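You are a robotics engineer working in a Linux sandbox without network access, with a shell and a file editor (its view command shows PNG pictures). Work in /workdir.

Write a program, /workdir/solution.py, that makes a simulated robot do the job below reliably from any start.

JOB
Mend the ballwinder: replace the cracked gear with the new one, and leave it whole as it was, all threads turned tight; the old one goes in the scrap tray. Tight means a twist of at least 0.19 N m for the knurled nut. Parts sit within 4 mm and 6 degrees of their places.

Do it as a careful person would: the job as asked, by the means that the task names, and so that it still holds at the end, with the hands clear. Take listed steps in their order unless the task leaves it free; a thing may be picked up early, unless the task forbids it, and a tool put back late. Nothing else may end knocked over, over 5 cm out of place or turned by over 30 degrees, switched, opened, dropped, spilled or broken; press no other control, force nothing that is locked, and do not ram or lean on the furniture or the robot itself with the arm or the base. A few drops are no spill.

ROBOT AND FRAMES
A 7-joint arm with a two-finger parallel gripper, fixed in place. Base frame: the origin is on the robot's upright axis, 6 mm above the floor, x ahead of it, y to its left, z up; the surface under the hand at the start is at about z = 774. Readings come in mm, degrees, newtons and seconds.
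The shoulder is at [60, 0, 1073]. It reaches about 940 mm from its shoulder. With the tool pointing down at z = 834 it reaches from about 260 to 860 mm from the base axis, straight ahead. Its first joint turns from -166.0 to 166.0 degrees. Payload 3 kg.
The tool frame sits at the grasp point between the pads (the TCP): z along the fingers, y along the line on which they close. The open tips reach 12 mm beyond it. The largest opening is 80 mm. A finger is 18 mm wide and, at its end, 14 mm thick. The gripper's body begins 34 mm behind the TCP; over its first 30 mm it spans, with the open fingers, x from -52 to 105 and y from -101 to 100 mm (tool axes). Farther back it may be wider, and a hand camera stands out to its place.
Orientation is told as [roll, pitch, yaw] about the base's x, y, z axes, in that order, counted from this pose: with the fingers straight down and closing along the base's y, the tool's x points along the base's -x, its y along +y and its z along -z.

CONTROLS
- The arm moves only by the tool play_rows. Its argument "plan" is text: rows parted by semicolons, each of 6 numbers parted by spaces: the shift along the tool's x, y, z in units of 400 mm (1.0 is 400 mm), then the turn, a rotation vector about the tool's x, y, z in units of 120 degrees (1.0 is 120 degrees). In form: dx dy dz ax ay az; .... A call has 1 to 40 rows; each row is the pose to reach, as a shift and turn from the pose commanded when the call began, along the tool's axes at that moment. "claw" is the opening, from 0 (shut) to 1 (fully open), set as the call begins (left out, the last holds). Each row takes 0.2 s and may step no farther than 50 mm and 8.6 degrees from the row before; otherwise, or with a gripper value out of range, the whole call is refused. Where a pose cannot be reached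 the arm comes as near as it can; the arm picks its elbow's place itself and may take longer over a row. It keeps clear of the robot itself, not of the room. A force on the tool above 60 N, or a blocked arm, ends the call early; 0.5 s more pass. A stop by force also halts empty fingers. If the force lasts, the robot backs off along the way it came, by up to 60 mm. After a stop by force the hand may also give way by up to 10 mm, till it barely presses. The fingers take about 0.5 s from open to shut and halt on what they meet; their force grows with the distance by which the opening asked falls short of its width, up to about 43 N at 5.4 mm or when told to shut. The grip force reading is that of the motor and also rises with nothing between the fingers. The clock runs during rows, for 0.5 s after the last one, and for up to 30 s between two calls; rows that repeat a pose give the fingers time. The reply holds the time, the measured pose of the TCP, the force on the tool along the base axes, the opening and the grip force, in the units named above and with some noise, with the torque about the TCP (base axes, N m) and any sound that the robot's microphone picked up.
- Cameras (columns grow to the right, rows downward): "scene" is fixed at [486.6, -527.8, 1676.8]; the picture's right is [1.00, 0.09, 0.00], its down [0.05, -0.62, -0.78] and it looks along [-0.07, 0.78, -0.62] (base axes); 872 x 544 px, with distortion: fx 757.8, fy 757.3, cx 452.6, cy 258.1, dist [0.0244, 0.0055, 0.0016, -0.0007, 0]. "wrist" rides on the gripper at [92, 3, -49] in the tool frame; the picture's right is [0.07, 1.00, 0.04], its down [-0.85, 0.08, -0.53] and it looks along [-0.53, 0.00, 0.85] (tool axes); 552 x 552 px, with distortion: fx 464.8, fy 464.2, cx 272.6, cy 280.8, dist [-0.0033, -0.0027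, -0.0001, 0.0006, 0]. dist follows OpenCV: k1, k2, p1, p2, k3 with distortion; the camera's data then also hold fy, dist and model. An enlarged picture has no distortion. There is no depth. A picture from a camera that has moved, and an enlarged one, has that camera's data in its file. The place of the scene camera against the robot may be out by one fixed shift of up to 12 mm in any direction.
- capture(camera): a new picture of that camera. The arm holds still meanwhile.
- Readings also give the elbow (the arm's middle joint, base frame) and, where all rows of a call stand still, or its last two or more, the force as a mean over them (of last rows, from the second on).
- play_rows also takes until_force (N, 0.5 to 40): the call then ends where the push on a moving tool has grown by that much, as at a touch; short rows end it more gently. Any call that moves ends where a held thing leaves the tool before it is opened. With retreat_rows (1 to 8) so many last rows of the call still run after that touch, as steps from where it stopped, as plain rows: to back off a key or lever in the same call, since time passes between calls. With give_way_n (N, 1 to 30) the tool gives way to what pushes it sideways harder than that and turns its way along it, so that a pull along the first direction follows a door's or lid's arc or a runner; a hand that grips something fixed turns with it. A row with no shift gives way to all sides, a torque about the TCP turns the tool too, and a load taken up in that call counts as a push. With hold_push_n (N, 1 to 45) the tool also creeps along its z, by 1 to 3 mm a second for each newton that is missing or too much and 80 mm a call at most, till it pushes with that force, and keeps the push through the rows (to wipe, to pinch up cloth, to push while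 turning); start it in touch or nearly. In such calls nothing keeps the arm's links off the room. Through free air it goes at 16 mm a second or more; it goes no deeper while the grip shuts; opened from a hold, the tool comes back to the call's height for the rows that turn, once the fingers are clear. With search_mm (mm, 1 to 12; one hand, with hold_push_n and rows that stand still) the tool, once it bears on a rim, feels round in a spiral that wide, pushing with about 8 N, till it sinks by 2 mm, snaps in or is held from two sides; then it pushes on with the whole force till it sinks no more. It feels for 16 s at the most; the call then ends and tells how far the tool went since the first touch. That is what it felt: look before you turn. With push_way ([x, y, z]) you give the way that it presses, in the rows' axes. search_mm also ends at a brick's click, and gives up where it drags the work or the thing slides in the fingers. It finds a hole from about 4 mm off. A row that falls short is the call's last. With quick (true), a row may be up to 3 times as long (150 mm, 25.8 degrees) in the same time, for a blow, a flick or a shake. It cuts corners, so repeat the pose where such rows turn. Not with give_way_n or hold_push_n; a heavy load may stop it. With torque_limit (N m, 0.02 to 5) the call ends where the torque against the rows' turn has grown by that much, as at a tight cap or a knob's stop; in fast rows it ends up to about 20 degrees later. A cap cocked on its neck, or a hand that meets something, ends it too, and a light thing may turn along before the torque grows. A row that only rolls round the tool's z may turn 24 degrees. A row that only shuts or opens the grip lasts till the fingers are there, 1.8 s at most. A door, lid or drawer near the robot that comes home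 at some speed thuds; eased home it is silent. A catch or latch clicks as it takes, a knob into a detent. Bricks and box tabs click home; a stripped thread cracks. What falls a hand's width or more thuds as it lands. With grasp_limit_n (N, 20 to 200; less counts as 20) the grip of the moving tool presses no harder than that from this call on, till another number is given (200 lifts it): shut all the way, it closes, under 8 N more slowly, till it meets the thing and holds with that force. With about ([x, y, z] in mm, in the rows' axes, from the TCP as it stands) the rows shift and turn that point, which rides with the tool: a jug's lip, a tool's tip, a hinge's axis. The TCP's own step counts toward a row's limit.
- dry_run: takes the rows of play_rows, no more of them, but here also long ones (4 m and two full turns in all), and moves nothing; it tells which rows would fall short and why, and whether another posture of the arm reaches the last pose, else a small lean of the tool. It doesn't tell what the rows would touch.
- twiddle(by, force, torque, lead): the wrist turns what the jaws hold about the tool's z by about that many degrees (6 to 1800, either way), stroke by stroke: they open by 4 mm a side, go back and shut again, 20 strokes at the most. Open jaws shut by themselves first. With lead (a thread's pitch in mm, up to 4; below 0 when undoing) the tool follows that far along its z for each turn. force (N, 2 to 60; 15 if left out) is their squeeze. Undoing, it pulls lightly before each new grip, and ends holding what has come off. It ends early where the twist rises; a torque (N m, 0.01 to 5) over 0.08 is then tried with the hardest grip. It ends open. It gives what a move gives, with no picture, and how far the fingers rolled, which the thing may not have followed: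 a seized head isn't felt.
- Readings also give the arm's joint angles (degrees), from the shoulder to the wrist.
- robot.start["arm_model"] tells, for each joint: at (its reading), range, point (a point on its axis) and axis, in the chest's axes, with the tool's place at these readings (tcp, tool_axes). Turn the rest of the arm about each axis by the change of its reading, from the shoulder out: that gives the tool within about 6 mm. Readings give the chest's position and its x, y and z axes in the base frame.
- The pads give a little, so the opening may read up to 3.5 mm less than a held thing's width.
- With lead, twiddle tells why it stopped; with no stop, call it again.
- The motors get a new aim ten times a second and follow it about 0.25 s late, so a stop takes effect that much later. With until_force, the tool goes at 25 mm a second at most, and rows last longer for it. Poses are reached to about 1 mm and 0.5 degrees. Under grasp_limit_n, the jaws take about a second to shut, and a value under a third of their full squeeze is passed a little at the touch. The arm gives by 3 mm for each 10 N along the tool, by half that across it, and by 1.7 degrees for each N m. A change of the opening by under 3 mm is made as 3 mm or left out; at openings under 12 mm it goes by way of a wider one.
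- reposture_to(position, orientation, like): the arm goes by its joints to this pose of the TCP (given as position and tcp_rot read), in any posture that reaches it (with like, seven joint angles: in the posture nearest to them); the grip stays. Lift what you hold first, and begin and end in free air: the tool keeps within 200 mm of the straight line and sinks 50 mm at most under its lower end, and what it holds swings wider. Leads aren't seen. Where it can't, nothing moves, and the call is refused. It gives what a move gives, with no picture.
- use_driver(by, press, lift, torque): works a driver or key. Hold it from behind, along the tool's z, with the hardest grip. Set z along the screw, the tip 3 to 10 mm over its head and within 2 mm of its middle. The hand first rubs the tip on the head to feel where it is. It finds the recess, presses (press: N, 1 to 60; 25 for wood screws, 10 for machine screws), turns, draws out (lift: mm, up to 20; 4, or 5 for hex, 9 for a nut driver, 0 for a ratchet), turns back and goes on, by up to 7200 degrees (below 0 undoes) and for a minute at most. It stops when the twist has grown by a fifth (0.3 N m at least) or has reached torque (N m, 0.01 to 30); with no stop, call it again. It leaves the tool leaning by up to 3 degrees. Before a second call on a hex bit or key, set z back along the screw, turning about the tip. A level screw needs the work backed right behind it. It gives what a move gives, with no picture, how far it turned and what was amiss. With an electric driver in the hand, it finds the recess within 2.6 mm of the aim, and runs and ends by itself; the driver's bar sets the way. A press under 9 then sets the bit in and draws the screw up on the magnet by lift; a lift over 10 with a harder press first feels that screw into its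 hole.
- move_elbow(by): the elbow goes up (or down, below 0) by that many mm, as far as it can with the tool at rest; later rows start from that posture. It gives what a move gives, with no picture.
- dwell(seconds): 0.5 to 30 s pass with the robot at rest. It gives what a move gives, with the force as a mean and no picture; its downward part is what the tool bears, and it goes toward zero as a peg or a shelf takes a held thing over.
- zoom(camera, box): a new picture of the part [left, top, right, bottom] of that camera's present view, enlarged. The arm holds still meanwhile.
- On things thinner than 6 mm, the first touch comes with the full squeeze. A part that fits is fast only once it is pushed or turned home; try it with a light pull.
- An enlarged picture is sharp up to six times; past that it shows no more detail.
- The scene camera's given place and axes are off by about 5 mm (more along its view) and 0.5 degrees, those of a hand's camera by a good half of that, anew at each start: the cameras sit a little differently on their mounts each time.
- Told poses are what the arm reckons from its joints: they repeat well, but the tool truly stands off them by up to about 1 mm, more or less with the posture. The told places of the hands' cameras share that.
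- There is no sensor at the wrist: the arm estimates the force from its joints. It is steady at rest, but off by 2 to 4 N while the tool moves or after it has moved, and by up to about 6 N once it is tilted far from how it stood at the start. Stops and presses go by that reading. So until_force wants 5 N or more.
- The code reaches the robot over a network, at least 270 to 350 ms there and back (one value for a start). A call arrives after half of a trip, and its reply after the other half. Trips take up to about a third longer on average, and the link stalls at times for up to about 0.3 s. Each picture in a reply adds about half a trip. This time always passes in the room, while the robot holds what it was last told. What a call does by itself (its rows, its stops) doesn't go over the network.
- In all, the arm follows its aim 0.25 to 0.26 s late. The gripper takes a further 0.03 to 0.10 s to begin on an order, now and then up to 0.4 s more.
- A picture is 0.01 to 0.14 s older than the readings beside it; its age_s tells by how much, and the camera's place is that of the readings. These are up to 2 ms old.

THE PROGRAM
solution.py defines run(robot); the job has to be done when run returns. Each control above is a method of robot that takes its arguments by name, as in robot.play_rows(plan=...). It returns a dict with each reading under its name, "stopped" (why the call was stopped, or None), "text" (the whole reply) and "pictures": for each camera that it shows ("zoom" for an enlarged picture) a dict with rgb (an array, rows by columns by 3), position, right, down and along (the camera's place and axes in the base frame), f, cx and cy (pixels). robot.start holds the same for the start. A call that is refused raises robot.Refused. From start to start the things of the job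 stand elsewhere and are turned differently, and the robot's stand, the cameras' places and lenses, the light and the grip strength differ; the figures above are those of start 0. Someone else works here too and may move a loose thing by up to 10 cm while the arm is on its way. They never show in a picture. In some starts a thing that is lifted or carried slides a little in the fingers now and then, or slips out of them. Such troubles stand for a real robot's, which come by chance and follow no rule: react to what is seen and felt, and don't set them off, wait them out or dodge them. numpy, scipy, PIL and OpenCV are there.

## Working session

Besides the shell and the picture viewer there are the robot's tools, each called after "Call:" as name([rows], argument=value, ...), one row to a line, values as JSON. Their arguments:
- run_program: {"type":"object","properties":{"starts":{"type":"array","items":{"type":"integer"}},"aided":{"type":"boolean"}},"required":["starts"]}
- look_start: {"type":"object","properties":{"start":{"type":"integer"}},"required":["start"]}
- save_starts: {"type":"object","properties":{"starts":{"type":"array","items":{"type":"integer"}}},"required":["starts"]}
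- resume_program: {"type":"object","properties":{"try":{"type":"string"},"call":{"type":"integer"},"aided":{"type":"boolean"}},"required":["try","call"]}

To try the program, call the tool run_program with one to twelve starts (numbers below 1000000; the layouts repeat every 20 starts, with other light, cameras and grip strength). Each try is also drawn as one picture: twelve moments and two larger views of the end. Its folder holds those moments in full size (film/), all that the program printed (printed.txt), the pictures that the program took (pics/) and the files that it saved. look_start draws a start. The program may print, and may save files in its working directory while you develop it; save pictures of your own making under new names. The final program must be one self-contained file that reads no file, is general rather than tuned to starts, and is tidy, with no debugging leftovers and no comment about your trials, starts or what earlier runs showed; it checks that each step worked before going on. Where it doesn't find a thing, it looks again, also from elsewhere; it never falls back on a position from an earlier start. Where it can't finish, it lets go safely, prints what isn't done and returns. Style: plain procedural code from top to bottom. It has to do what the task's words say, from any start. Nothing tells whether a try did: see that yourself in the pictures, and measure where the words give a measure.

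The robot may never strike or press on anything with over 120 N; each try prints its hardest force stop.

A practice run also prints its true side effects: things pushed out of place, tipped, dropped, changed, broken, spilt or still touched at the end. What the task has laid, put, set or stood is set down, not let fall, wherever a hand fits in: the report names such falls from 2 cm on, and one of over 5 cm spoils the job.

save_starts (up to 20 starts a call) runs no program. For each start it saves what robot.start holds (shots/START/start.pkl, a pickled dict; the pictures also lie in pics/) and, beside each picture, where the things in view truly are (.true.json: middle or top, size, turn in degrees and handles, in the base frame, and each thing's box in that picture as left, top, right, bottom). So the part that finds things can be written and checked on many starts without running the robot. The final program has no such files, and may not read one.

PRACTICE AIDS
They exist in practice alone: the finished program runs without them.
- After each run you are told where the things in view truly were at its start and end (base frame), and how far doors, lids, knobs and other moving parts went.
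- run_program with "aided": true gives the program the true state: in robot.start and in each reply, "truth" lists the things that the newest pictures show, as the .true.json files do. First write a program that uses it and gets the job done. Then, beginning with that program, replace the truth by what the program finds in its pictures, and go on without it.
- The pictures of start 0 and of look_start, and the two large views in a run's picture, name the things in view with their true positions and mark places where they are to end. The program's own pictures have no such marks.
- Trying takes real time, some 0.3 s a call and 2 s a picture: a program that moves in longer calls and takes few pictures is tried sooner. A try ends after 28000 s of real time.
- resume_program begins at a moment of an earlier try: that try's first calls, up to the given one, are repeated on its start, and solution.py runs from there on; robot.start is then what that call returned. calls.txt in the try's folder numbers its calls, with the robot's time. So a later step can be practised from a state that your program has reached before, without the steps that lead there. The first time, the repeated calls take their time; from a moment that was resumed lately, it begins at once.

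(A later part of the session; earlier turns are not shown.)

```bash
cd /workdir && ls && wc -l src/*.py && cat src/a_geom.py src/b_parts.py
```

```text
all.txt
build.py
ed.py
exp.py
lg.py
lib0.py
meas.py
mont.py
off.py
pics
pk.py
runs
sh.py
shots
sol_off.py
solution.py
src
src_v1
src_v2
start0
t1.py
t2.py
t3.py
t4.py
t5.py
t6.py
t7.py
t8.py
t9.py
top.py
tr.py
tw.py
tw.sh
v
  136 src/a_geom.py
  124 src/b_parts.py
  210 src/c_vision.py
  174 src/d_motion.py
  286 src/e_look.py
  205 src/f_handle.py
   69 src/g_run.py
   79 src/z_dev.py
 1283 total
"""Mends the ballwinder: takes it apart, scraps the cracked gear, fits the new one and puts it together again.

Things are found by laying the outlines of simple models on the edges in the wrist camera's pictures. Poses are
4 x 4 matrices in the base frame, in mm. All that is known at a moment is kept in the dict called job.
"""
import cv2
import numpy as np
from scipy.optimize import least_squares
from scipy.spatial.transform import Rotation

UP = np.array([0.0, 0.0, 1.0])
FINGERS_DOWN = np.diag([-1.0, 1.0, -1.0])


# ---------------------------------------------------------------- frames

def turn(axis, degrees):
    return Rotation.from_euler(axis, degrees, degrees=True).as_matrix()


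def frame(place=(0, 0, 0), axes=np.eye(3)):
    pose = np.eye(4)
    pose[:3, :3], pose[:3, 3] = axes, place
    return pose


def level(place, yaw):
    return frame(place, turn('z', yaw))


def apply(pose, points):
    return np.asarray(points, float) @ pose[:3, :3].T + pose[:3, 3]


def nudged(pose, change):
    """The pose shifted by change[:3] (mm) and turned in place by change[3:] (degrees)."""
    spin = Rotation.from_rotvec(change[3:6], degrees=True).as_matrix()
    return frame(pose[:3, 3] + change[:3], spin @ pose[:3, :3])


def raised(pose, height):
    return frame(height * UP) @ pose


def spun(pose, degrees):
    return frame(pose[:3, 3], turn('z', degrees) @ pose[:3, :3])


def difference(pose, other):
    """The shift and turn that nudge the other pose into this one."""
    spin = Rotation.from_matrix(pose[:3, :3] @ other[:3, :3].T).as_rotvec(degrees=True)
    return np.r_[pose[:3, 3] - other[:3, 3], spin]


def distance(pose, other):
    return np.linalg.norm(pose[:3, 3] - other[:3, 3])


def yaw_of(pose):
    return np.degrees(np.arctan2(pose[1, 0], pose[0, 0]))


def tilt_of(pose):
    return np.degrees(np.arccos(np.clip(pose[2, 2], -1, 1)))


def wrap(angle, period=360.0):
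    return (angle + period / 2) % period - period / 2


def unit(vectors):
    return vectors / np.maximum(np.linalg.norm(vectors, axis=-1, keepdims=True), 1e-9)


# ---------------------------------------------------------------- shapes

def circle(radius, z, x=0.0, y=0.0):
    angles = np.linspace(0, 2 * np.pi, 36, endpoint=False)
    return np.c_[x + radius * np.cos(angles), y + radius * np.sin(angles), np.full(36, z)]


def rectangle(x0, x1, y0, y1, z):
    return np.array([[x0, y0, z], [x1, y0, z], [x1, y1, z], [x0, y1, z]], float)


def solid(low, high, creases='top side'):
    """A convex body between two outlines. Edges that aren't creases show only against the background."""
    count = len(low)
    low_next, high_next = np.roll(low, -1, 0), np.roll(high, -1, 0)
    side = unit(np.cross(low_next - low, high - low))
    up = np.tile(UP, (count, 1))
    normals = np.vstack([side, UP, -UP])
    return dict(start=np.vstack([low, high, low]), end=np.vstack([low_next, high_next, high]),
                left=np.vstack([side, side, side]), right=np.vstack([-up, up, np.roll(side, 1, 0)]),
                crease=np.repeat([True, 'top' in creases, 'side' in creases], count),
                bodies=[(normals, np.sum(normals * np.vstack([low, high[0], low[0]]), 1))])


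def cone(r0, r1, z0, z1, x=0.0, y=0.0, creases='top'):
    return solid(circle(r0, z0, x, y), circle(r1, z1, x, y), creases)


def block(x0, x1, y0, y1, z0, z1, creases='top side'):
    return solid(rectangle(x0, x1, y0, y1, z0), rectangle(x0, x1, y0, y1, z1), creases)


def rim(outline, facing=UP):
    """The edge of a hole in a flat face."""
    face = np.tile(facing, (len(outline), 1))
    return dict(start=outline, end=np.roll(outline, -1, 0), left=face, right=face,
                crease=np.ones(len(outline), bool), bodies=[])


def placed(shape, pose):
    scale = np.linalg.norm(pose[:3, 0])
    axes, place = pose[:3, :3] / scale, pose[:3, 3]
    return dict(start=apply(pose, shape['start']), end=apply(pose, shape['end']),
                left=shape['left'] @ axes.T, right=shape['right'] @ axes.T, crease=shape['crease'],
                bodies=[(normals @ axes.T, scale * reach + normals @ axes.T @ place)
                        for normals, reach in shape['bodies']])


def joined(*shapes):
    whole = {key: np.concatenate([shape[key] for shape in shapes]) for key in shapes[0] if key != 'bodies'}
    return dict(whole, bodies=[body for shape in shapes for body in shape['bodies']])


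def screen(shape):
    """The shape as something that only hides what lies behind it."""
    return {key: value if key == 'bodies' else value[:0] for key, value in shape.items()}



def clearances(bodies, points):
    """About how far each point lies outside of each body."""
    return np.array([(points @ normals.T - reach).max(-1) for normals, reach in bodies])

# ---------------------------------------------------------------- the ballwinder's parts
# Sizes are in mm for a winder of nominal size; the true scale is measured by the camera. Each part's
# frame is at the middle of its foot. The winder's is under the cover's middle, x from crank to spool.

CRANK_X, GEAR_X, SPOOL_X = -48.2, 9.7, 48.2
SPOOL_TOP = 120.8
TOOTH_PITCH = 18.0
THREAD_LEAD = 1.0
SEATED, ON_THREAD = 2.5, 9.0  # how far over its seat a part may seem to be, and a nut that has just been started
BOARD_HEIGHT = 24.0
TABLE_HEIGHT = 774.0  # only to aim the first look


def tooth_outline(width, z):
    half = np.array([[20.5, 1.85 * width, z], [23.5, 1.6 * width, z], [26.0, 0.6 * width, z]])
    return np.vstack([half * [1, -1, 1], half[::-1]])


TOOTH = joined(solid(tooth_outline(0.36, 0), tooth_outline(1, 1.9), ''),
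               solid(tooth_outline(1, 1.9), tooth_outline(1, 5.7), ''),
               solid(tooth_outline(1, 5.7), tooth_outline(0.36, 7.6), ''))
GEAR_BLANK = joined(screen(cone(21, 21, 0, 7.6)), rim(circle(21, 7.6)), cone(8.6, 8.6, 7.6, 20.1, creases=''),
                    cone(8.6, 7.7, 20.1, 21), rim(circle(4, 21)), rim(circle(21, 0), -UP), rim(circle(4.5, 0), -UP))
GEAR = joined(GEAR_BLANK, *[placed(TOOTH, level((0, 0, 0), angle)) for angle in np.arange(9, 360, TOOTH_PITCH)])
COVER = joined(block(-90, 90, -42.1, 42.1, 0.5, 3), block(-5.4, 5.4, -20.2, 20.2, 3, 14.8),
               rim(circle(11.5, 3, CRANK_X)), rim(circle(11.5, 3, SPOOL_X)))
SPOOL = joined(cone(26.9, 26.9, 0, 3.7), cone(18.2, 15.4, 3.7, 74.5, creases=''), cone(15.4, 13.5, 74.5, 78.5),
               rim(circle(9, 0), -UP))
CRANK = joined(block(-12.5, 12.5, -12.5, 12.5, 0, 9.5), rim(rectangle(-7.4, 7.4, -7.4, 7.4, 9.5)),
               block(-57.4, -12.5, -6.5, 6.5, 1.1, 8.8), cone(7.5, 7.5, 8.8, 32.7, -49.9, creases=''),
               cone(7.5, 5.7, 32.7, 35.5, -49.9), rim(rectangle(-7.4, 7.4, -7.4, 7.4, 0), -UP))
NUT = joined(cone(8.1, 8.1, 0, 6.9), cone(13.6, 13.6, 6.9, 15.8, creases=''), cone(13.2, 12.5, 15.8, 17.3),
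             rim(circle(3.1, 17.3)), rim(circle(3.1, 0), -UP))
CASE = joined(block(-95.4, 118.8, -45.8, 45.8, 0, 13, ''),
              block(-90, 90, -42.1, -39.4, 13, 38.2), block(-90, 90, 39.4, 42.1, 13, 38.2),
              block(-90, -87.3, -42.1, 42.1, 13, 38.2), block(87.3, 90, -42.1, 42.1, 13, 38.2),
              rim(circle(30.6, 23, CRANK_X)), screen(cone(30.6, 30.6, 15, 23, CRANK_X)),
              cone(10.6, 10.6, 23, 59, CRANK_X, creases=''), screen(cone(9.8, 8, 59, 69, CRANK_X)),
              cone(2.8, 2.8, 69, 80.5, CRANK_X, creases=''),
              cone(10.6, 10.6, 23, 41.2, SPOOL_X), cone(7.7, 7.7, 41.2, 63.3, SPOOL_X, creases=''),
              cone(7.7, 6, 63.3, 66.1, SPOOL_X), rim(circle(4, 66.1, SPOOL_X)))
YARN_GUIDE = cone(10, 10, 13, 83, 108, 30)
TRAY = joined(rim(np.vstack([circle(10.5, 19, 29.5 * x, 29.5 * y)[np.arange(9 * k, 9 * k + 10, 3) % 36]
                             for k, (x, y) in enumerate([(1, 1), (-1, 1), (-1, -1), (1, -1)])])),
              rim(rectangle(-30, 30, -30, 30, 0), -UP),
              *[placed(screen(block(35, 38, -35, 35, 0, 17)), level((0, 0, 0), yaw)) for yaw in range(0, 360, 90)])

# seat: its place on the winder; pin: how far it has to rise from there to be free; grip: the height of the grasp
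# point; width: what the pads hold there; across: the hand's yaw on it; period: a turn that leaves it alike;
# twists: the turns to try when it is held up on its way down the pin.
GEAR_FACTS = dict(shape=GEAR_BLANK, seat=(GEAR_X, 0, 15.1), pin=25, grip=21.5, width=15.5, across=0,
                  period=TOOTH_PITCH, twists=(-5, 5, -10))
PARTS = {
    'spool': dict(shape=SPOOL, seat=(SPOOL_X, 0, 42.3), pin=25, grip=62, width=31.3, across=0,
                  period=10, twists=(-12, 12)),
    'nut': dict(shape=NUT, seat=(CRANK_X, 0, 69.3), pin=12, grip=17, width=25, across=0,
                period=10, twists=(-20,)),
    'crank': dict(shape=CRANK, seat=(CRANK_X, 0, 59.7), pin=22, grip=13.5, width=23.9, across=0,
                  period=360, twists=(-6, 6, -15, 15, -30, 30)),
    'cover': dict(shape=COVER, seat=(0, 0, 38.4), pin=43, grip=16.8, width=10.5, across=90,
                  period=360, twists=(-1.5, 1.5)),
    'old gear': GEAR_FACTS,
    'new gear': GEAR_FACTS,
}

# Where a part that has fallen over can be taken: the middle between the pads, the hand's yaw and the width.
PINCHES = {
    'spool': [((0, 0, 58), 0, 31.6), ((0, 0, 40), 0, 33)],
    'nut': [((0, 0, 12), 0, 25)],
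    'crank': [((0, 0, 5), 0, 23.9), ((-50, 0, 25), 0, 14.5), ((-50, 0, 25), 90, 14.5)],
    'cover': [((0, 0, 10), 90, 10.5)],
    **dict.fromkeys(('old gear', 'new gear'), [((0, 0, 15), 0, 15.5), ((0, 0, 7), 0, 50.5)]),
}


def drooping(degrees):
    """The crank's pose on its seat, where without the nut its arm sinks."""
    return frame((0.15 * degrees, 0, 0.15 * degrees), turn('y', -degrees))


def shape_of(job, name, without=None):
    if name != 'winder':
        return TRAY if name == 'tray' else PARTS[name]['shape']
    shapes = {part: PARTS[part]['shape'] for part in job['fitted'] if part != without}
    if 'crank' in shapes and job['fitted'].get('nut') != 0:
        shapes['crank'] = placed(screen(CRANK), drooping(9))
    return joined(CASE, *[placed(shape, raised(frame(PARTS[part]['seat']), job['fitted'][part]))
                          for part, shape in shapes.items()])


def sized(job, pose):
    return pose @ np.diag([job['scale']] * 3 + [1.0])


def on_winder(job, place):
    return job['where']['winder'] @ frame(np.array(place) * job['scale'])


def seat_of(job, name):
    return on_winder(job, PARTS[name]['seat'])


def on_pin(job, name):
    return raised(seat_of(job, name), job['fitted'][name])


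def corners_of(job, name, pose):
    return apply(sized(job, pose), (GEAR if 'gear' in name else shape_of(job, name))['start'])


def resting(job, name, place, axes):
    """The pose of a thing, turned like this, that has its middle over the place and its lowest point at that height."""
    corners = corners_of(job, name, frame(axes=axes))
    return frame(place - np.r_[(corners.min(0) + corners.max(0))[:2] / 2, corners[:, 2].min()], axes)


def is_round(name):
    return name in PARTS and PARTS[name]['period'] < 90


def stands(job, pose):
    """Whether this is an upright pose on the table, on the board or in the tray."""
    return tilt_of(pose) < 6 and pose[2, 3] < job['board'][2, 3] + 10
```

```bash
cd /workdir && cat src/c_vision.py src/d_motion.py
```

```text
# ---------------------------------------------------------------- matching shapes to pictures

def tool_pose(reading):
    return frame(reading['position'], turn('xyz', reading['tcp_rot']) @ FINGERS_DOWN)


def edge_maps(image):
    """For eight directions, how much of an edge lies within two pixels of each pixel (0 to 1)."""
    dx, dy = (cv2.Sobel(image, -1, *order, scale=1 / 8) for order in ((1, 0), (0, 1)))
    slopes = [np.linalg.norm(np.cos(a) * dx + np.sin(a) * dy, axis=2) for a in np.arange(8) * np.pi / 8]
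    clean = [np.maximum(slopes[k] - 1.5 * slopes[k - 4], 0).astype(np.float32) for k in range(8)]
    maps = [cv2.blur(cv2.dilate(edge ** 2 / (edge ** 2 + 12), np.ones((3, 3))), (3, 3)) for edge in clean]
    return np.pad(maps, ((0, 0), (1, 1), (1, 1)), constant_values=0.2)


def take_picture(job, camera):
    picture, reading = job['robot'].capture(camera=camera)['pictures'][camera], job['reading']
    left, _, right = np.linalg.svd(np.c_[picture['right'], picture['down'], picture['along']])
    gap = reading['gripper_width'] / 2
    finger = solid(rectangle(-12, 12, gap - 0.5, gap + 30, -34), rectangle(-10, 10, gap - 0.5, gap + 16, 13))
    fingers = placed(joined(finger, placed(finger, level((0, 0, 0), 180))), tool_pose(reading))
    image = cv2.GaussianBlur(np.asarray(picture['rgb'], np.float32), (0, 0), 0.8)
    return dict(camera=camera, image=image, edges=edge_maps(image),
                told=frame(picture['position'], left @ right), hiding=fingers['bodies'],
                focal=np.array([picture['f'], picture.get('fy', picture['f'])]),
                centre=np.array([picture['cx'], picture['cy']]), dist=picture.get('dist', np.zeros(5)))


def shrunk(view, factor):
    """The picture with fewer pixels, in which a rough pose is near enough to be found."""
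    image = cv2.resize(view['image'], None, fx=factor, fy=factor, interpolation=cv2.INTER_AREA)
    image = cv2.GaussianBlur(image, (0, 0), 0.81 - 0.8 * factor ** 2)
    return dict(view, image=image, edges=edge_maps(image), focal=view['focal'] * factor,
                centre=(view['centre'] + 0.5) * factor - 0.5)


def eye_of(job, view):
    return view['told'] @ job['mount'] if view['camera'] == 'wrist' else view['told']


def project(job, view, points):
    eye = eye_of(job, view)
    local = (points - eye[:3, 3]) @ eye[:3, :3]
    depth = np.maximum(local[..., 2], 1.0)
    x, y = local[..., 0] / depth, local[..., 1] / depth
    k1, k2, p1, p2, _ = view['dist']
    r2 = np.minimum(x * x + y * y, 1.0)
    gain = 1 + k1 * r2 + k2 * r2 * r2 + np.clip(2 * (p1 * y + p2 * x), -0.1, 0.1)
    return np.stack([x * gain + p2 * r2, y * gain + p1 * r2], -1) * view['focal'] + view['centre']


def in_picture(view, pixels, margin=3):
    return np.all((pixels > margin) & (pixels < np.array(view['image'].shape[1::-1]) - 1 - margin), -1)


def hidden(bodies, points, eye):
    behind = np.zeros(len(points), bool)
    for normals, reach in bodies:
        slope = (eye - points) @ normals.T
        cut = (reach - 0.1 - points @ normals.T) / np.where(abs(slope) < 1e-9, 1e-9, slope)
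        behind |= np.where(slope < 0, cut, 0).max(1, initial=0) < np.where(slope >= 0, cut, 1).min(1, initial=1)
    return behind


def behind(job, view, shape, pose):
    """The same picture, knowing that this shape hides a part of it."""
    return dict(view, hiding=view['hiding'] + placed(screen(shape), sized(job, pose))['bodies'])


def in_sight(job, view, points):
    return in_picture(view, project(job, view, points)) & ~hidden(view['hiding'], points, eye_of(job, view)[:3, 3])


def colours_at(view, pixels):
    grid = pixels.astype(np.float32).reshape(len(pixels), -1, 2)
    colours = cv2.remap(view['image'], grid, None, cv2.INTER_CUBIC, borderMode=cv2.BORDER_REPLICATE)
    return colours.reshape(*pixels.shape[:-1], 3)


def outline(job, view, shape, pose, count=600, whole=False):
    """Points spread over the edges that the shape shows, and those edges' normals in the picture. Unless the
    whole is asked for, only the points that are in the picture and not behind something else."""
    to_base = sized(job, pose)
    eye = apply(np.linalg.inv(to_base), eye_of(job, view)[:3, 3])
    left, right = (np.sum((eye - shape['start']) * shape[side], 1) > 0 for side in ('left', 'right'))
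    shown = (left != right) | (left & shape['crease'])
    start, end = shape['start'][shown], shape['end'][shown]
    run_of = project(job, view, apply(to_base, end)) - project(job, view, apply(to_base, start))
    lengths = np.clip(np.linalg.norm(run_of, axis=1), 1e-6, 900)
    total = np.cumsum(lengths)
    marks = np.arange(0, total[-1], max(2.5, total[-1] / count))
    edge = np.searchsorted(total, marks)
    points = end[edge] + (start - end)[edge] * ((total[edge] - marks) / lengths[edge])[:, None]
    seen = (whole or in_sight(job, view, apply(to_base, points))) & ~hidden(shape['bodies'], points, eye)
    return points[seen], (unit(run_of)[edge, ::-1] * [-1, 1])[seen]


def edge_shares(job, view, points, normals, shifts, count):
    """For each shift, how well some of an outline's points then lie on the picture's edges."""
    eye, maps, every = eye_of(job, view), view['edges'], max(1, len(points) // count)
    local = np.float32((points[::every] - eye[:3, 3]) @ eye[:3, :3]).T[:, :, None]
    local = local + np.float32(eye[:3, :3].T @ shifts.T)[:, None]
    columns, rows = (np.clip(local[k] / local[2] * float(view['focal'][k]) + float(view['centre'][k] + 1.5),
                             0, maps.shape[2 - k] - 1).astype(np.int32) for k in (0, 1))
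    direction = np.int32(np.round(np.arctan2(normals[::every, 1:], normals[::every, :1]) * 8 / np.pi) % 8)
    return maps.take((direction * maps.shape[1] + rows) * maps.shape[2] + columns).mean(0) - 0.5 / np.sqrt(len(points))


def search(job, views, shape, poses, shifts, keep):
    """The few poses, out of every pose with every shift, whose outline lies best on the pictures' edges."""
    found = []
    for pose in poses:
        outlines = [outline(job, view, shape, pose, 260, whole=shifts.max() > 20) for view in views]
        if min(len(points) for points, _ in outlines) < 12:
            continue
        left = shifts
        for count, survivors in ((20, 10 + len(shifts) // 20), (260, 1)):
            scores = sum(edge_shares(job, view, apply(sized(job, pose), points), normals, left, count)
                         for view, (points, normals) in zip(views, outlines))
            left = left[np.argsort(-scores)[:survivors]]
        found.append((scores.max(), frame(left[0]) @ pose))
    best = []
    for _, pose in sorted(found, key=lambda item: -item[0]):
        if len(best) < keep and all(np.abs((pose - other)[:3] * [25, 25, 25, 1]).max() > 3 for other in best):
            best.append(pose)
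    return best


def nearest_edges(view, pixels, normals, reach):
    """How far along each normal the likeliest edge lies, and how much it is to be trusted (0 to 1)."""
    steps = np.arange(-reach - 1.5, reach + 1.6, 0.5)
    lines = pixels[:, None] + normals[:, None] * steps[:, None]
    aside = (normals[:, ::-1] * [1, -1])[:, None]
    before, middle, after = (colours_at(view, lines + k * aside) for k in (-1, 0, 1))
    profile = (before + middle + after) / 3
    slope = np.linalg.norm(profile[:, 2:] - profile[:, :-2], axis=2)
    askew = np.linalg.norm(after - before, axis=2)[:, 2:-2] / 2
    low, peak, high = slope[:, :-2], slope[:, 1:-1], slope[:, 2:]
    strength = np.where((peak > low) & (peak >= high) & (peak > 1.7 * askew) & (peak > 1.5), peak, 0)
    offsets = steps[2:-2] + np.clip(0.25 * (low - high) / np.minimum(low - 2 * peak + high, -1e-6), -0.5, 0.5)
    choice = np.arange(len(pixels)), np.argmax(strength ** 0.6 * np.exp(-2 * (offsets / reach) ** 2), 1)
    return offsets[choice], strength[choice] ** 2 / (strength[choice] ** 2 + 9)


def misfits(job, view, shape, trials, reach):
    """For the outline at the first pose: how its points move at the others, and the nearest edges."""
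    points, normals = outline(job, view, shape, trials[0])
    if len(points) < 12:
        return np.zeros((0, len(trials) - 1)), np.zeros(0), np.zeros(0)
    pixels = np.array([project(job, view, apply(sized(job, trial), points)) for trial in trials])
    return np.sum((pixels[1:] - pixels[0]) * normals, 2).T, *nearest_edges(view, pixels[0], normals, reach)


def fit(job, views, shape, pose, spread, axes=np.eye(3)):
    """Slides the outline onto the pictures' edges; spread tells how freely each shift and turn (along the
    axes) may go. Gives the share of the outline that lies on an edge, and the pose."""
    basis = np.kron(np.eye(2), axes) * np.asarray(spread, float)
    change = np.zeros(6)
    for reach in (6, 4, 3, 2, 2):
        trials = [nudged(pose, basis @ (change + step)) for step in np.vstack([np.zeros(6), 0.01 * np.eye(6)])]
        rows, offsets, trust = map(np.concatenate, zip(*[misfits(job, view, shape, trials, reach) for view in views]))
        if not len(rows):
            return 0.0, pose
        rows, step = rows / 0.01, np.zeros(6)
        for _ in range(5):
            weight = trust / (1 + ((offsets - rows @ step) / (0.4 * reach)) ** 2) ** 2
            step = np.linalg.solve(rows.T * weight @ rows + np.eye(6), rows.T @ (weight * offsets) - change)
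        change += step
    return float(np.mean(trust * (abs(offsets - rows @ step) < 1))), nudged(pose, basis @ change)


def best_of(fits):
    return max(fits, key=lambda item: item[0], default=(0.0, None))


def share_in_sight(job, views, shape, pose):
    seen, whole = (sum(len(outline(job, view, shape, pose, whole=flag)[0]) for view in views) for flag in (False, True))
    return seen / whole


def square_grid(half, step):
    line = np.arange(-np.ceil(half / step), np.ceil(half / step) + 1) * step
    return np.stack(np.meshgrid(line, line, 0.0, indexing='ij'), -1).reshape(-1, 3)


def match(job, view, shape, guess, reach, swing, spread=(3, 3, 0.3, 0, 0, 3)):
    """Fits of the shape within reach (mm) and swing (degrees about the upright) of the guess."""
    step = 3.5 * np.linalg.norm(guess[:3, 3] - view['told'][:3, 3]) / view['focal'][0]
    radius = np.linalg.norm((shape['start'] @ guess[:3, :3].T)[:, :2], axis=1).max()
    turns = np.linspace(-swing, swing, 1 + 2 * int(np.ceil(np.radians(swing) * radius / (1.8 * step))))
    tiles = square_grid(max(reach - 50, 0), 100)
    poses = [nudged(guess, np.r_[tile, 0, 0, angle]) for tile in tiles for angle in turns
             if in_picture(view, project(job, view, guess[:3, 3] + tile), -60)]
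    rough = search(job, [view], shape, poses, square_grid(min(reach, 50), step), 2 if reach < 20 else 6)
    return [(quality * min(1, (4 if reach < 20 else 2) * share_in_sight(job, [view], shape, pose)), pose)
            for quality, pose in (fit(job, [view], shape, pose, spread) for pose in rough)]


def tooth_wave(job, view, pose, radius, teeth):
    """The ripple of light along a gear's teeth, as a complex number: angle 0 if one lies on the pose's x axis."""
    angles = np.linspace(0, 2 * np.pi, 24 * teeth, endpoint=False)
    face = np.full(len(angles), 7.6 * (apply(np.linalg.inv(pose), view['told'][:3, 3])[2] > 0))
    wave = 0
    for ring in (radius - 1, radius, radius + 1):
        points = apply(sized(job, pose), np.c_[ring * np.cos(angles), ring * np.sin(angles), face])
        light = colours_at(view, project(job, view, points))[:, 0].clip(1).reshape(teeth, 24) ** 2
        seen = in_sight(job, view, points).reshape(teeth, 24).all(1, keepdims=True)
        wave += np.mean((seen * light / light.mean(1, keepdims=True)).ravel() * np.exp(1j * teeth * angles)) / 3
    return wave


# ---------------------------------------------------------------- moving the arm

SHOULDER = np.array([60.0, 0.0, 1073.0])
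FINGERTIP = 12.0
# Points on the hand in the tool frame: the underside of its body, the camera, a lug opposite, and the wrist.
HAND = np.vstack([[(x, y, -34) for x in np.linspace(-32, 32, 10) for y in np.linspace(-101, 101, 21)],
                  [(x, y, -38) for x in np.linspace(62, 106, 7) for y in np.linspace(-30, 30, 7)],
                  [(-53, y, -47) for y in np.linspace(-30, 30, 7)]]
                 + [circle(55, z)[::3] for z in range(-90, -300, -40)])


class Mishap(Exception):
    """A step did not work out."""


def hand(place, yaw):
    """Fingers down, with the wrist camera looking toward yaw."""
    return frame(place, turn('z', yaw) @ FINGERS_DOWN)


def hand_yaw(pose):
    return np.degrees(np.arctan2(-pose[0, 1], pose[1, 1]))


def bearing(pose):
    return np.degrees(np.arctan2(pose[1, 3] - SHOULDER[1], pose[0, 3] - SHOULDER[0]))


def wrist_turn(pose):
    """How far the last joint is from the middle of its range, which spans some 160 degrees either way."""
    return wrap(hand_yaw(pose) - bearing(pose) - 45)


def overreach(pose):
    wrist = pose[:3, 3] - 207 * pose[:3, 2] - SHOULDER
    return max(0.0, np.linalg.norm(wrist - 88 * unit(wrist * [1, 1, 0])) - 690)


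def way(start, end, stride=40.0, twist=8.0):
    """Poses from start to end, with the wrist turning the way round that its range allows."""
    shift = end[:3, 3] - start[:3, 3]
    spin = wrist_turn(end) - wrist_turn(start) + wrap(bearing(end) - bearing(start))
    lean = difference(spun(end, -spin), start)[3:]
    count = int(np.ceil(max(np.linalg.norm(shift) / stride, (abs(spin) + np.linalg.norm(lean)) / twist, 1)))
    return [spun(nudged(start, part * np.r_[shift, lean]), part * spin) for part in np.arange(1, count + 1) / count]


def plan_of(job, poses):
    """Rows for these poses, as text, and by how many degrees each is turned from the present one."""
    steps = np.linalg.inv(job['aim']) @ np.array(poses)
    spins = Rotation.from_matrix(steps[:, :3, :3]).as_rotvec(degrees=True)
    rows = [' '.join(f'{value:.6f}' for value in row) for row in np.c_[steps[:, :3, 3] / 400, spins / 120]]
    return rows, np.linalg.norm(spins, axis=1)


def play(job, poses, **options):
    """Leads the tool through the poses. Tells whether it was stopped on the way."""
    stopped = False
    while poses and not stopped:
        rows, turns = plan_of(job, poses[:40])
        count = 1 + np.argmax(np.r_[turns[:-1] > 155, True])
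        try:
            reading = job['reading'] = job['robot'].play_rows(plan='; '.join(rows[:count]), **options)
        except job['robot'].Refused as refusal:
            raise Mishap(f'a move was refused: {refusal}') from refusal
        stopped = bool(reading['stopped']) or 'out of reach' in reading['text']
        job['aim'], poses = tool_pose(reading) if stopped else poses[count - 1], poses[count:]
        name = job['held']
        if name and reading['gripper_width'] < 0.3 * PARTS[name]['width']:
            job['held'], job['where'][name] = None, tool_pose(reading) @ job['grip']
            raise Mishap(f'the {name} slipped out of the fingers')
    return stopped


def set_jaws(job, gap, force=200):
    play(job, [job['aim']], claw=min(gap / 80, 1.0), grasp_limit_n=force)
    return job['reading']['gripper_width']


def feel(job, goal, force=8, stride=2.0):
    """Goes slowly toward the goal. Tells whether something was in the way."""
    return play(job, way(job['aim'], goal, stride), until_force=force)


def lower(job, goal, slow, beyond):
    """Comes straight down on the goal, gently for the last slow mm, and goes on until it touches or is beyond
    mm lower. Gives the height left over the goal."""
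    top = raised(goal, job['aim'][2, 3] - goal[2, 3])
    near = raised(goal, min(slow, top[2, 3] - goal[2, 3]))
    play(job, way(job['aim'], top, 5) + way(top, near, 5) + way(near, raised(goal, -beyond), 2), until_force=8)
    return job['aim'][2, 3] - goal[2, 3]


def hand_points(pose, gap):
    fingers = [(x, side * (gap / 2 + share * (17 - z / 4)), z) for x in (-9, 0, 9) for side in (-1, 1)
               for share in (0, 0.5, 1) for z in range(12, -30, -5)]
    return apply(pose, np.vstack([HAND, fingers]))


def above(job, pose):
    """The pose raised until the hand and what it holds pass over the winder."""
    lowest = hand_points(pose, 80)[:, 2].min()
    if job['held']:
        lowest = min(lowest, corners_of(job, job['held'], pose @ job['grip'])[:, 2].min())
    top = corners_of(job, 'winder', job['where']['winder'])[:, 2].max()
    return raised(pose, max(0.0, top + 18 - lowest))


def first_in_reach(job, poses):
    for pose in poses[:60]:
        rows, _ = plan_of(job, way(job['aim'], above(job, pose), 100, 20) + [pose])
        if 'every row is in reach' in job['robot'].dry_run(plan='; '.join(rows))['text']:
            return pose
    raise Mishap('the hand cannot get there')


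def travel(job, goal, **options):
    """Straight up to a safe height, and through free air to above the goal."""
    corners = [job['aim'], above(job, job['aim']), above(job, goal)]
    poses = [pose for start, end in zip(corners, corners[1:]) if np.abs(difference(end, start)).max() > 0.01
             for pose in way(start, end)]
    play(job, poses or [job['aim']], **options)
    if job['reading']['stopped']:
        raise Mishap('the arm was stopped on its way')
    job['aim'] = nudged(job['aim'], 0.4 * difference(tool_pose(job['reading']), job['aim']))


def back_off(job):
    """Rises gently out of the work."""
    feel(job, raised(job['aim'], 45 if job['held'] else 30), stride=5)
    travel(job, job['aim'])


def obstacles(job, without):
    """The bodies that the hand has to keep off: first the table, then walls for what stands round the board."""
    x, y = job['board size'] / 2
    room = joined(block(-999, 999, -999, 999, -99, -BOARD_HEIGHT), block(-x, x, -y, y, -BOARD_HEIGHT, 0),
                  block(-x - 300, x + 300, y + 70, y + 400, -25, 250),
                  block(-x - 300, -x - 70, -y, y + 70, -25, 120), block(x + 70, x + 300, -y, y + 70, -25, 120))
    things = [placed(room, job['board']),
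              placed(joined(shape_of(job, 'winder', without), YARN_GUIDE), sized(job, job['where']['winder']))]
    things += [placed(shape_of(job, name), sized(job, pose)) for name, pose in job['where'].items()
               if name not in ('winder', without, *job['fitted'])]
    return joined(*things)['bodies']


def awkwardness(job, bodies, pose, gap):
    """Next to nothing for a hand that is a centimetre clear of the bodies and in easy reach."""
    room = clearances(bodies, hand_points(pose, gap)).min(1)
    return (np.sum((10 - room).clip(0) ** 2 + 1000 * (1 - room).clip(0)) + 5 * overreach(pose)
            + 5 * max(0.0, abs(wrist_turn(pose)) - 150) + 0.02 * abs(wrist_turn(pose) - wrist_turn(job['aim'])))


def opening(job, name):
    return PARTS[name]['width'] * job['scale'] + (10 if name == 'nut' else 16)


def usual_grip(job, name):
    """A part's pose in the tool frame."""
    height = (PARTS[name]['grip'] - FINGERTIP) * job['scale'] + FINGERTIP
    return np.linalg.inv(hand(height * UP, PARTS[name]['across']))


def hands_on(job, name, pose, grip, period):
    """The poses of the hand that have the part at this pose or turned by some periods; the handiest first."""
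    bodies = obstacles(job, name)
    return sorted((spun(pose, angle) @ np.linalg.inv(grip) for angle in np.arange(0, 360, period)),
                  key=lambda tool: awkwardness(job, bodies, tool, opening(job, name)))


def hand_on(job, name, pose, grip):
    return hands_on(job, name, pose, grip, PARTS[name]['period'])[0]
```

```bash
cd /workdir && cat src/e_look.py
```

```text
# ---------------------------------------------------------------- finding things

CLEAR_FIT, GOOD_FIT, FAIR_FIT = 0.65, 0.5, 0.42
ANY_WAY = (3, 3, 3, 1, 1, 3)


def overview(job, point, yaw, height):
    """A picture of the point, taken with the fingers that high over it."""
    pose = hand(point + height * UP, yaw)
    eye = pose @ job['camera']
    pose[:3, 3] += point - eye[:3, 3] - eye[:3, 2] * (point[2] - eye[2, 3]) / eye[2, 2]
    outward = (pose[:3, 3] - SHOULDER) * [1, 1, 0]
    pose[:3, 3] += unit(outward) * (max(0.0, 300 - np.linalg.norm(outward)) - 1.2 * overreach(pose))
    travel(job, pose, **({} if job['held'] else {'claw': 1.0}))
    return look(job)


def look(job):
    """A wrist picture. What the hand holds is measured in it, since it may have slid in the fingers."""
    view, name = take_picture(job, 'wrist'), job['held']
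    if not name:
        return view
    tool = tool_pose(job['reading'])
    held, shape = tool @ job['grip'], GEAR if 'gear' in name else PARTS[name]['shape']
    spread = (0.05, 0.2, 1, 0.1, 1 if name == 'crank' else 0.1, 1 if 'gear' in name else 0.2)
    fits = [fit(job, [view], shape, raised(held, -slide), spread, tool[:3, :3]) for slide in np.arange(-3, 14, 1.5)]
    quality, pose = max(fits, key=lambda item: item[0] - 0.01 * distance(item[1], held))
    if quality > 0.25 and distance(pose, held) > 1:
        held = pose if name == 'crank' else raised(held, pose[2, 3] - held[2, 3])
        job['grip'] = np.linalg.inv(tool) @ held
    return behind(job, view, shape, held)


def ground_colours(job, views, points):
    """The logarithm of each point's colour, from the picture that has it nearest its middle; NaN if unseen."""
    colours, nearest = np.full(points.shape, np.nan), np.full(points.shape[:2], np.inf)
    for view in views:
        pixels = project(job, view, points)
        away = np.linalg.norm(pixels - view['centre'], axis=2)
        better = in_sight(job, view, points.reshape(-1, 3)).reshape(away.shape) & (away < nearest)
        colours[better], nearest[better] = np.log(colours_at(view, pixels).clip(0) + 8)[better], away[better]
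    return colours


def find_board(job, views, height):
    """Sets the purple board's pose (y away from the robot) and size. Tells whether it was seen."""
    points = square_grid(1100, 5).reshape(441, 441, 3) + height * UP
    red, green, blue = np.moveaxis(ground_colours(job, views, points), 2, 0)
    tint = np.nan_to_num(np.minimum(blue - green, red - green + 0.3), nan=-1)
    broad = cv2.blur(tint.clip(0, 0.3), (71, 71)) * (np.linalg.norm(points[..., :2], axis=2) < 880)
    near = np.linalg.norm(points - points.reshape(-1, 3)[np.argmax(broad)], axis=2) < 550
    purple = near & (tint > max(0.0, np.sort(tint[near])[-1500] - 0.2))
    purple = cv2.morphologyEx(purple.astype(np.uint8), cv2.MORPH_OPEN, np.ones((3, 3)))
    _, labels, stats, _ = cv2.connectedComponentsWithStats(purple)
    patch = (labels > 0) & (stats[labels, cv2.CC_STAT_AREA] > 400)
    if patch.sum() < 1500:
        return False
    middle, sides, yaw = cv2.minAreaRect(points[patch][:, :2].astype(np.float32))
    board = level((*middle, height), yaw + 90 * (sides[1] > sides[0]))
    job['board'] = spun(board, 180 * (board[:2, 1] @ (board[:2, 3] - SHOULDER[:2]) < 0))
    job['board size'] = np.sort(sides)[::-1] + 5
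    return True


def sighting(job, view, pose):
    points, normals = outline(job, view, shape_of(job, 'winder'), pose, 300)
    return view, points, normals, project(job, view, apply(sized(job, pose), points))


def first_sight(job):
    """Finds the board in the scene picture, else by looking round with the wrist, and then the winder on it."""
    start, height = job['aim'], TABLE_HEIGHT + BOARD_HEIGHT
    views = [take_picture(job, 'wrist')]
    job['camera'] = np.linalg.inv(start) @ views[0]['told']
    job['where']['winder'] = frame(height * UP)
    for aside in (0, 5, -35, 35, -70, 70):
        if aside:
            ahead = bearing(start) + aside
            views.append(overview(job, apply(level((60, 0, height), ahead), (600, 0, 0)), ahead, 350))
        if find_board(job, views if aside else [take_picture(job, 'scene')], height):
            view = overview(job, job['board'][:3, 3] + 40 * UP, bearing(job['board']) + aside, 270)
            quality, pose = best_of(found for rise in (-24, -12, 0, 12, 24) for found in match(
                job, view, shape_of(job, 'winder'), raised(job['board'], rise), 150, 180 if aside else 40, ANY_WAY))
            if quality > GOOD_FIT:
                job['where']['winder'] = level(pose[:3, 3], yaw_of(pose))
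                return sighting(job, view, pose)
    raise Mishap('the ballwinder was not found')


def agree(job, sightings):
    """Sets the camera's seat on its bracket and the winder's size and pose so that all sightings agree."""
    winder = job['where']['winder']

    def misfit(values):
        job['mount'], job['scale'] = nudged(np.eye(4), values[:6]), 1 + values[6] / 100
        job['where']['winder'] = spun(frame(values[7:10]) @ winder, values[10])
        errors = [np.sum((project(job, view, apply(sized(job, job['where']['winder']), points)) - pixels) * normals, 1)
                  for view, points, normals, pixels in sightings]
        return np.r_[np.concatenate(errors) / 4, values[:7] / [3, 3, 3, 0.3, 0.3, 0.3, 4]]

    misfit(least_squares(misfit, np.zeros(11), loss='soft_l1').x)


def calibrate(job):
    """Looks at the winder from all round, then touches the spool's top for the true height."""
    sightings = [first_sight(job)]
    for yaw, height, aside in ((-80, 170, 0), (-30, 160, 40), (30, 150, -40), (90, 200, 0), (160, 150, 0)):
        winder = job['where']['winder']
        view = overview(job, apply(winder, (aside, 0, 40)), bearing(winder) + yaw, height)
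        quality, pose = best_of(found for rise in (-14, -7, 0, 7, 14) for found in match(
            job, view, shape_of(job, 'winder'), raised(winder, rise), 36, 2, ANY_WAY))
        if quality > GOOD_FIT:
            sightings.append(sighting(job, view, pose))
            agree(job, sightings)
    if len(sightings) < 5:
        raise Mishap('the ballwinder could not be measured')
    top = on_winder(job, (SPOOL_X, 0, SPOOL_TOP))
    touch = hand(top[:3, 3] + FINGERTIP * UP, yaw_of(top) + 90)
    travel(job, touch, claw=0.0)
    if not feel(job, raised(touch, -12), force=6, stride=1.5):
        raise Mishap('the spool was not felt where it was seen')
    error = job['aim'][2, 3] - touch[2, 3]
    job['where']['winder'] = raised(job['where']['winder'], error)
    job['mount'] = frame(-error * job['camera'][2, :3]) @ job['mount']
    return [view for view, *_ in sightings]


def map_table(job, views):
    """Notes where the table in front of the board is bare."""
    x, y = np.meshgrid(np.arange(-350, 351, 5.0), np.arange(60, -80, -5.0), indexing='ij')
    points = apply(job['board'], np.stack([x, y - 80 - job['board size'][1] / 2, 0 * x - BOARD_HEIGHT], 2))
    colours = ground_colours(job, views, points)
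    unlike = colours - np.nanmedian(colours[30:-30], axis=(0, 1))
    job['table'] = x, y, points, (np.ptp(unlike, axis=2) < 0.4) & (abs(unlike.mean(2)) < 0.8)


def free_place(job, name):
    """Takes a place for a part out of the bare table."""
    x, y, points, bare = job['table']
    wished, left, right, depth = {'cover': (0, 100, 100, 55), 'spool': (190, 45, 45, 45), 'crank': (-130, 70, 25, 30),
                                  'nut': (-240, 30, 30, 30)}.get(name, (280, 40, 40, 40))
    window = np.ones(((left + right) // 5 + 1, 2 * depth // 5 + 1))
    share = cv2.filter2D(bare * 1.0, -1, window / window.size, anchor=(depth // 5, left // 5),
                         borderType=cv2.BORDER_CONSTANT)
    best = np.unravel_index(np.argmin(np.hypot(x - wished, 3 * y) - 1000 * share), x.shape)
    bare &= (x < x[best] - left) | (x > x[best] + right) | (abs(y - y[best]) > depth)
    return level(points[best], yaw_of(job['board']))


def unhidden(job, views, name):
    """The pictures, without what the winder hides of this thing."""
    winder = shape_of(job, 'winder', name)
    return views if name == 'winder' else [behind(job, view, winder, job['where']['winder']) for view in views]


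def likely_shapes(job, name):
    doubt = name == 'winder' and job['astray'] in job['fitted']
    return [shape_of(job, name)] + [shape_of(job, name, job['astray'])] * doubt


def with_teeth(job, views, name, quality, pose):
    """A gear's fit, checked and turned by its teeth. The other gear does not count."""
    if 'gear' not in name:
        return quality, pose
    other = job['where'].get('old gear' if name == 'new gear' else 'new gear', np.eye(4))
    wave = max((tooth_wave(job, view, pose, 23.3, 20) for view in views), key=abs)
    return (quality * min(1.0, abs(wave) / 0.06) * (distance(pose, other) > 15),
            pose @ level((0, 0, 0), np.degrees(np.angle(-wave)) / 20))


def sight(job, view, name):
    """How well the picture shows a thing about where it was last known, and its pose."""
    view, = unhidden(job, [view], name)
    return best_of(with_teeth(job, [view], name, *found) for shape in likely_shapes(job, name)
                   for found in match(job, view, shape, job['where'][name], 12, 0 if is_round(name) else 4))


def attitudes(name, fallen):
    """The ways in which a thing may stand or, if it has fallen, lie."""
    if name == 'tray':
        return [turn('z', yaw) * [size, size, 1] for yaw in range(0, 90, 10) for size in np.arange(0.88, 1.24, 0.02)]
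    if is_round(name):
        return [turn('xz', (roll, yaw)) for roll in range(0, 181 if fallen else 1, 15)
                for yaw in np.linspace(0, 360, 1 + int(24 * np.sin(np.radians(roll))), endpoint=False)]
    rolls = (0, -20, 20) if name == 'cover' else (0, -25, 25, -60, 60, -90, 90, -115, 115, -155, 155, 180)
    leans = [(roll, pitch) for roll in rolls for pitch in (0, -20, 20)] if fallen else [(0, 0)]
    return [turn('xyz', (*lean, yaw)) for lean in leans for yaw in range(0, 360, 12)]


def scan(job, views, name, spot, fallen):
    """How well pictures from several sides show a thing within some 150 mm of the spot, and its pose."""
    views, bodies, found = unhidden(job, views, name), obstacles(job, name), []
    for shape in likely_shapes(job, name):
        step = max(2.5, np.ptp(shape['start'], axis=0).max() / 18)
        pyramid = [[shrunk(view, (2.5 / step) ** power) for view in views] for power in (1, 0.5, 0)]
        heights = (-BOARD_HEIGHT, 0, 13, 23, 32, 41, 53, 66)[:8 if fallen else 2]
        shifts = np.vstack([square_grid(50, step) + height * UP for height in heights])
        poses = [resting(job, name, spot, axes) for axes in attitudes(name, fallen)]
        poses = [frame(tile) @ pose for tile in square_grid(100, 100) for pose in poses]
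        for pose in search(job, pyramid[0], shape, poses, shifts, 30 if fallen or name == 'tray' else 8):
            for pictures in pyramid:
                quality, pose = fit(job, pictures, shape, pose, [3, 3, 3] + [4 * (name in PARTS)] * 2 + [4])
            quality *= min(1, 1.6 * share_in_sight(job, views, shape, pose))
            if name in PARTS:
                quality -= 0.02 * np.clip(abs(clearances(bodies, corners_of(job, name, pose)).min()) - 2, 0, 8)
            found.append(with_teeth(job, views, name, quality, pose))
    return best_of(found)


def seek(job, name):
    """Searches for a thing round where it was last known, and then farther off."""
    last = job['where'][name]
    for x, y in ((0, 0), (0, -120), (200, -40), (-200, -40), (0, 100), (400, -40), (-400, -40)):
        spot = np.r_[last[:2, 3] + job['board'][:2, :2] @ (x, y), job['board'][2, 3]]
        views = [overview(job, spot, bearing(frame(spot)) + yaw, 220) for yaw in (-70, 45, 160)]
        quality, pose = scan(job, views, name, spot, False)
        if name in PARTS and quality < CLEAR_FIT:
            quality, pose = best_of([(quality, pose), scan(job, views, name, spot, True)])
        if quality > FAIR_FIT:
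            job['where'][name] = level(pose[:3, 3], yaw_of(pose)) if name in PARTS and stands(job, pose) else pose
            return
    raise Mishap(f'the {name} was not found')


def approach(job, name, hand_pose, **options):
    """Hovers over the hand's pose at a thing, once that thing is seen to be in place. Gives the view from there."""
    for _ in range(6):
        before = job['where'][name]
        travel(job, hand_pose(), **options)
        view = look(job)
        quality, pose = sight(job, view, name)
        if quality > GOOD_FIT or (quality > FAIR_FIT and distance(before, pose) < 2):
            job['where'][name] = pose
            if distance(before, pose) < 8:
                return view
        else:
            seek(job, name)
            if not stands(job, job['where'][name]):
                raise Mishap(f'the {name} has fallen over')
            if distance(before, job['where'][name]) < 3:
                travel(job, hand_pose(), **options)
                return view
    raise Mishap(f'the {name} could not be made out')


def pose_on_pin(job, view, name):
    """How well a part is seen on its pin, its height over its seat, and its pose. Without the nut, the crank droops."""
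    seat, facts, views = seat_of(job, name), PARTS[name], unhidden(job, [view], name)
    spread = (0.5, 0.3, 0.5, 0.5, 2, 2) if name == 'crank' else (0.3, 0.3, 1, 0.3, 0.3, 0.3)
    fits = [fit(job, views, facts['shape'], raised(seat, rise) @ drooping(droop), spread, seat[:3, :3])
            for rise in range(0, facts['pin'], 2) for droop in range(0, 17 if name == 'crank' else 1, 4)]
    quality, pose = max(fits, key=lambda item: item[0] - 0.005 * distance(item[1], seat))
    return quality, pose[2, 3] - seat[2, 3] - 0.2 * tilt_of(pose), pose


def locate(job, name):
    """Finds out where a part has come to rest after leaving the fingers."""
    last = job['where'][name]
    if name in job['fitted'] or np.linalg.norm(difference(last, seat_of(job, name))[:2]) < 40:
        job['fitted'][name] = 0.0
        for yaw in hand_yaw(job['aim']), bearing(last) + 10, bearing(last) + 130:
            view = approach(job, 'winder', lambda: hand(seat_of(job, name)[:3, 3], yaw), claw=1.0)
            quality, rise, _ = pose_on_pin(job, view, name)
            if quality > FAIR_FIT:
                job['fitted'][name], job['astray'] = rise if rise > SEATED else 0.0, None
                return
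        del job['fitted'][name]
    if stands(job, last):
        job['where'][name] = level(last[:3, 3], yaw_of(last))
        approach(job, name, lambda: hand_on(job, name, job['where'][name], usual_grip(job, name)), claw=1.0)
    else:
        seek(job, name)
    job['astray'] = None


def survey(job):
    views = calibrate(job)
    job['board'][2, 3] = job['where']['winder'][2, 3]
    ends = [overview(job, apply(job['board'], (x, -90, 0)), yaw_of(job['board']) + 90, 360) for x in (-160, 160)]
    find_board(job, views + ends, job['board'][2, 3])
    map_table(job, [behind(job, view, shape_of(job, 'winder'), job['where']['winder']) for view in ends])
    for name, x in (('new gear', 200), ('tray', -200)):
        job['where'][name] = job['board'] @ frame((x, 0, 0))
        seek(job, name)
```

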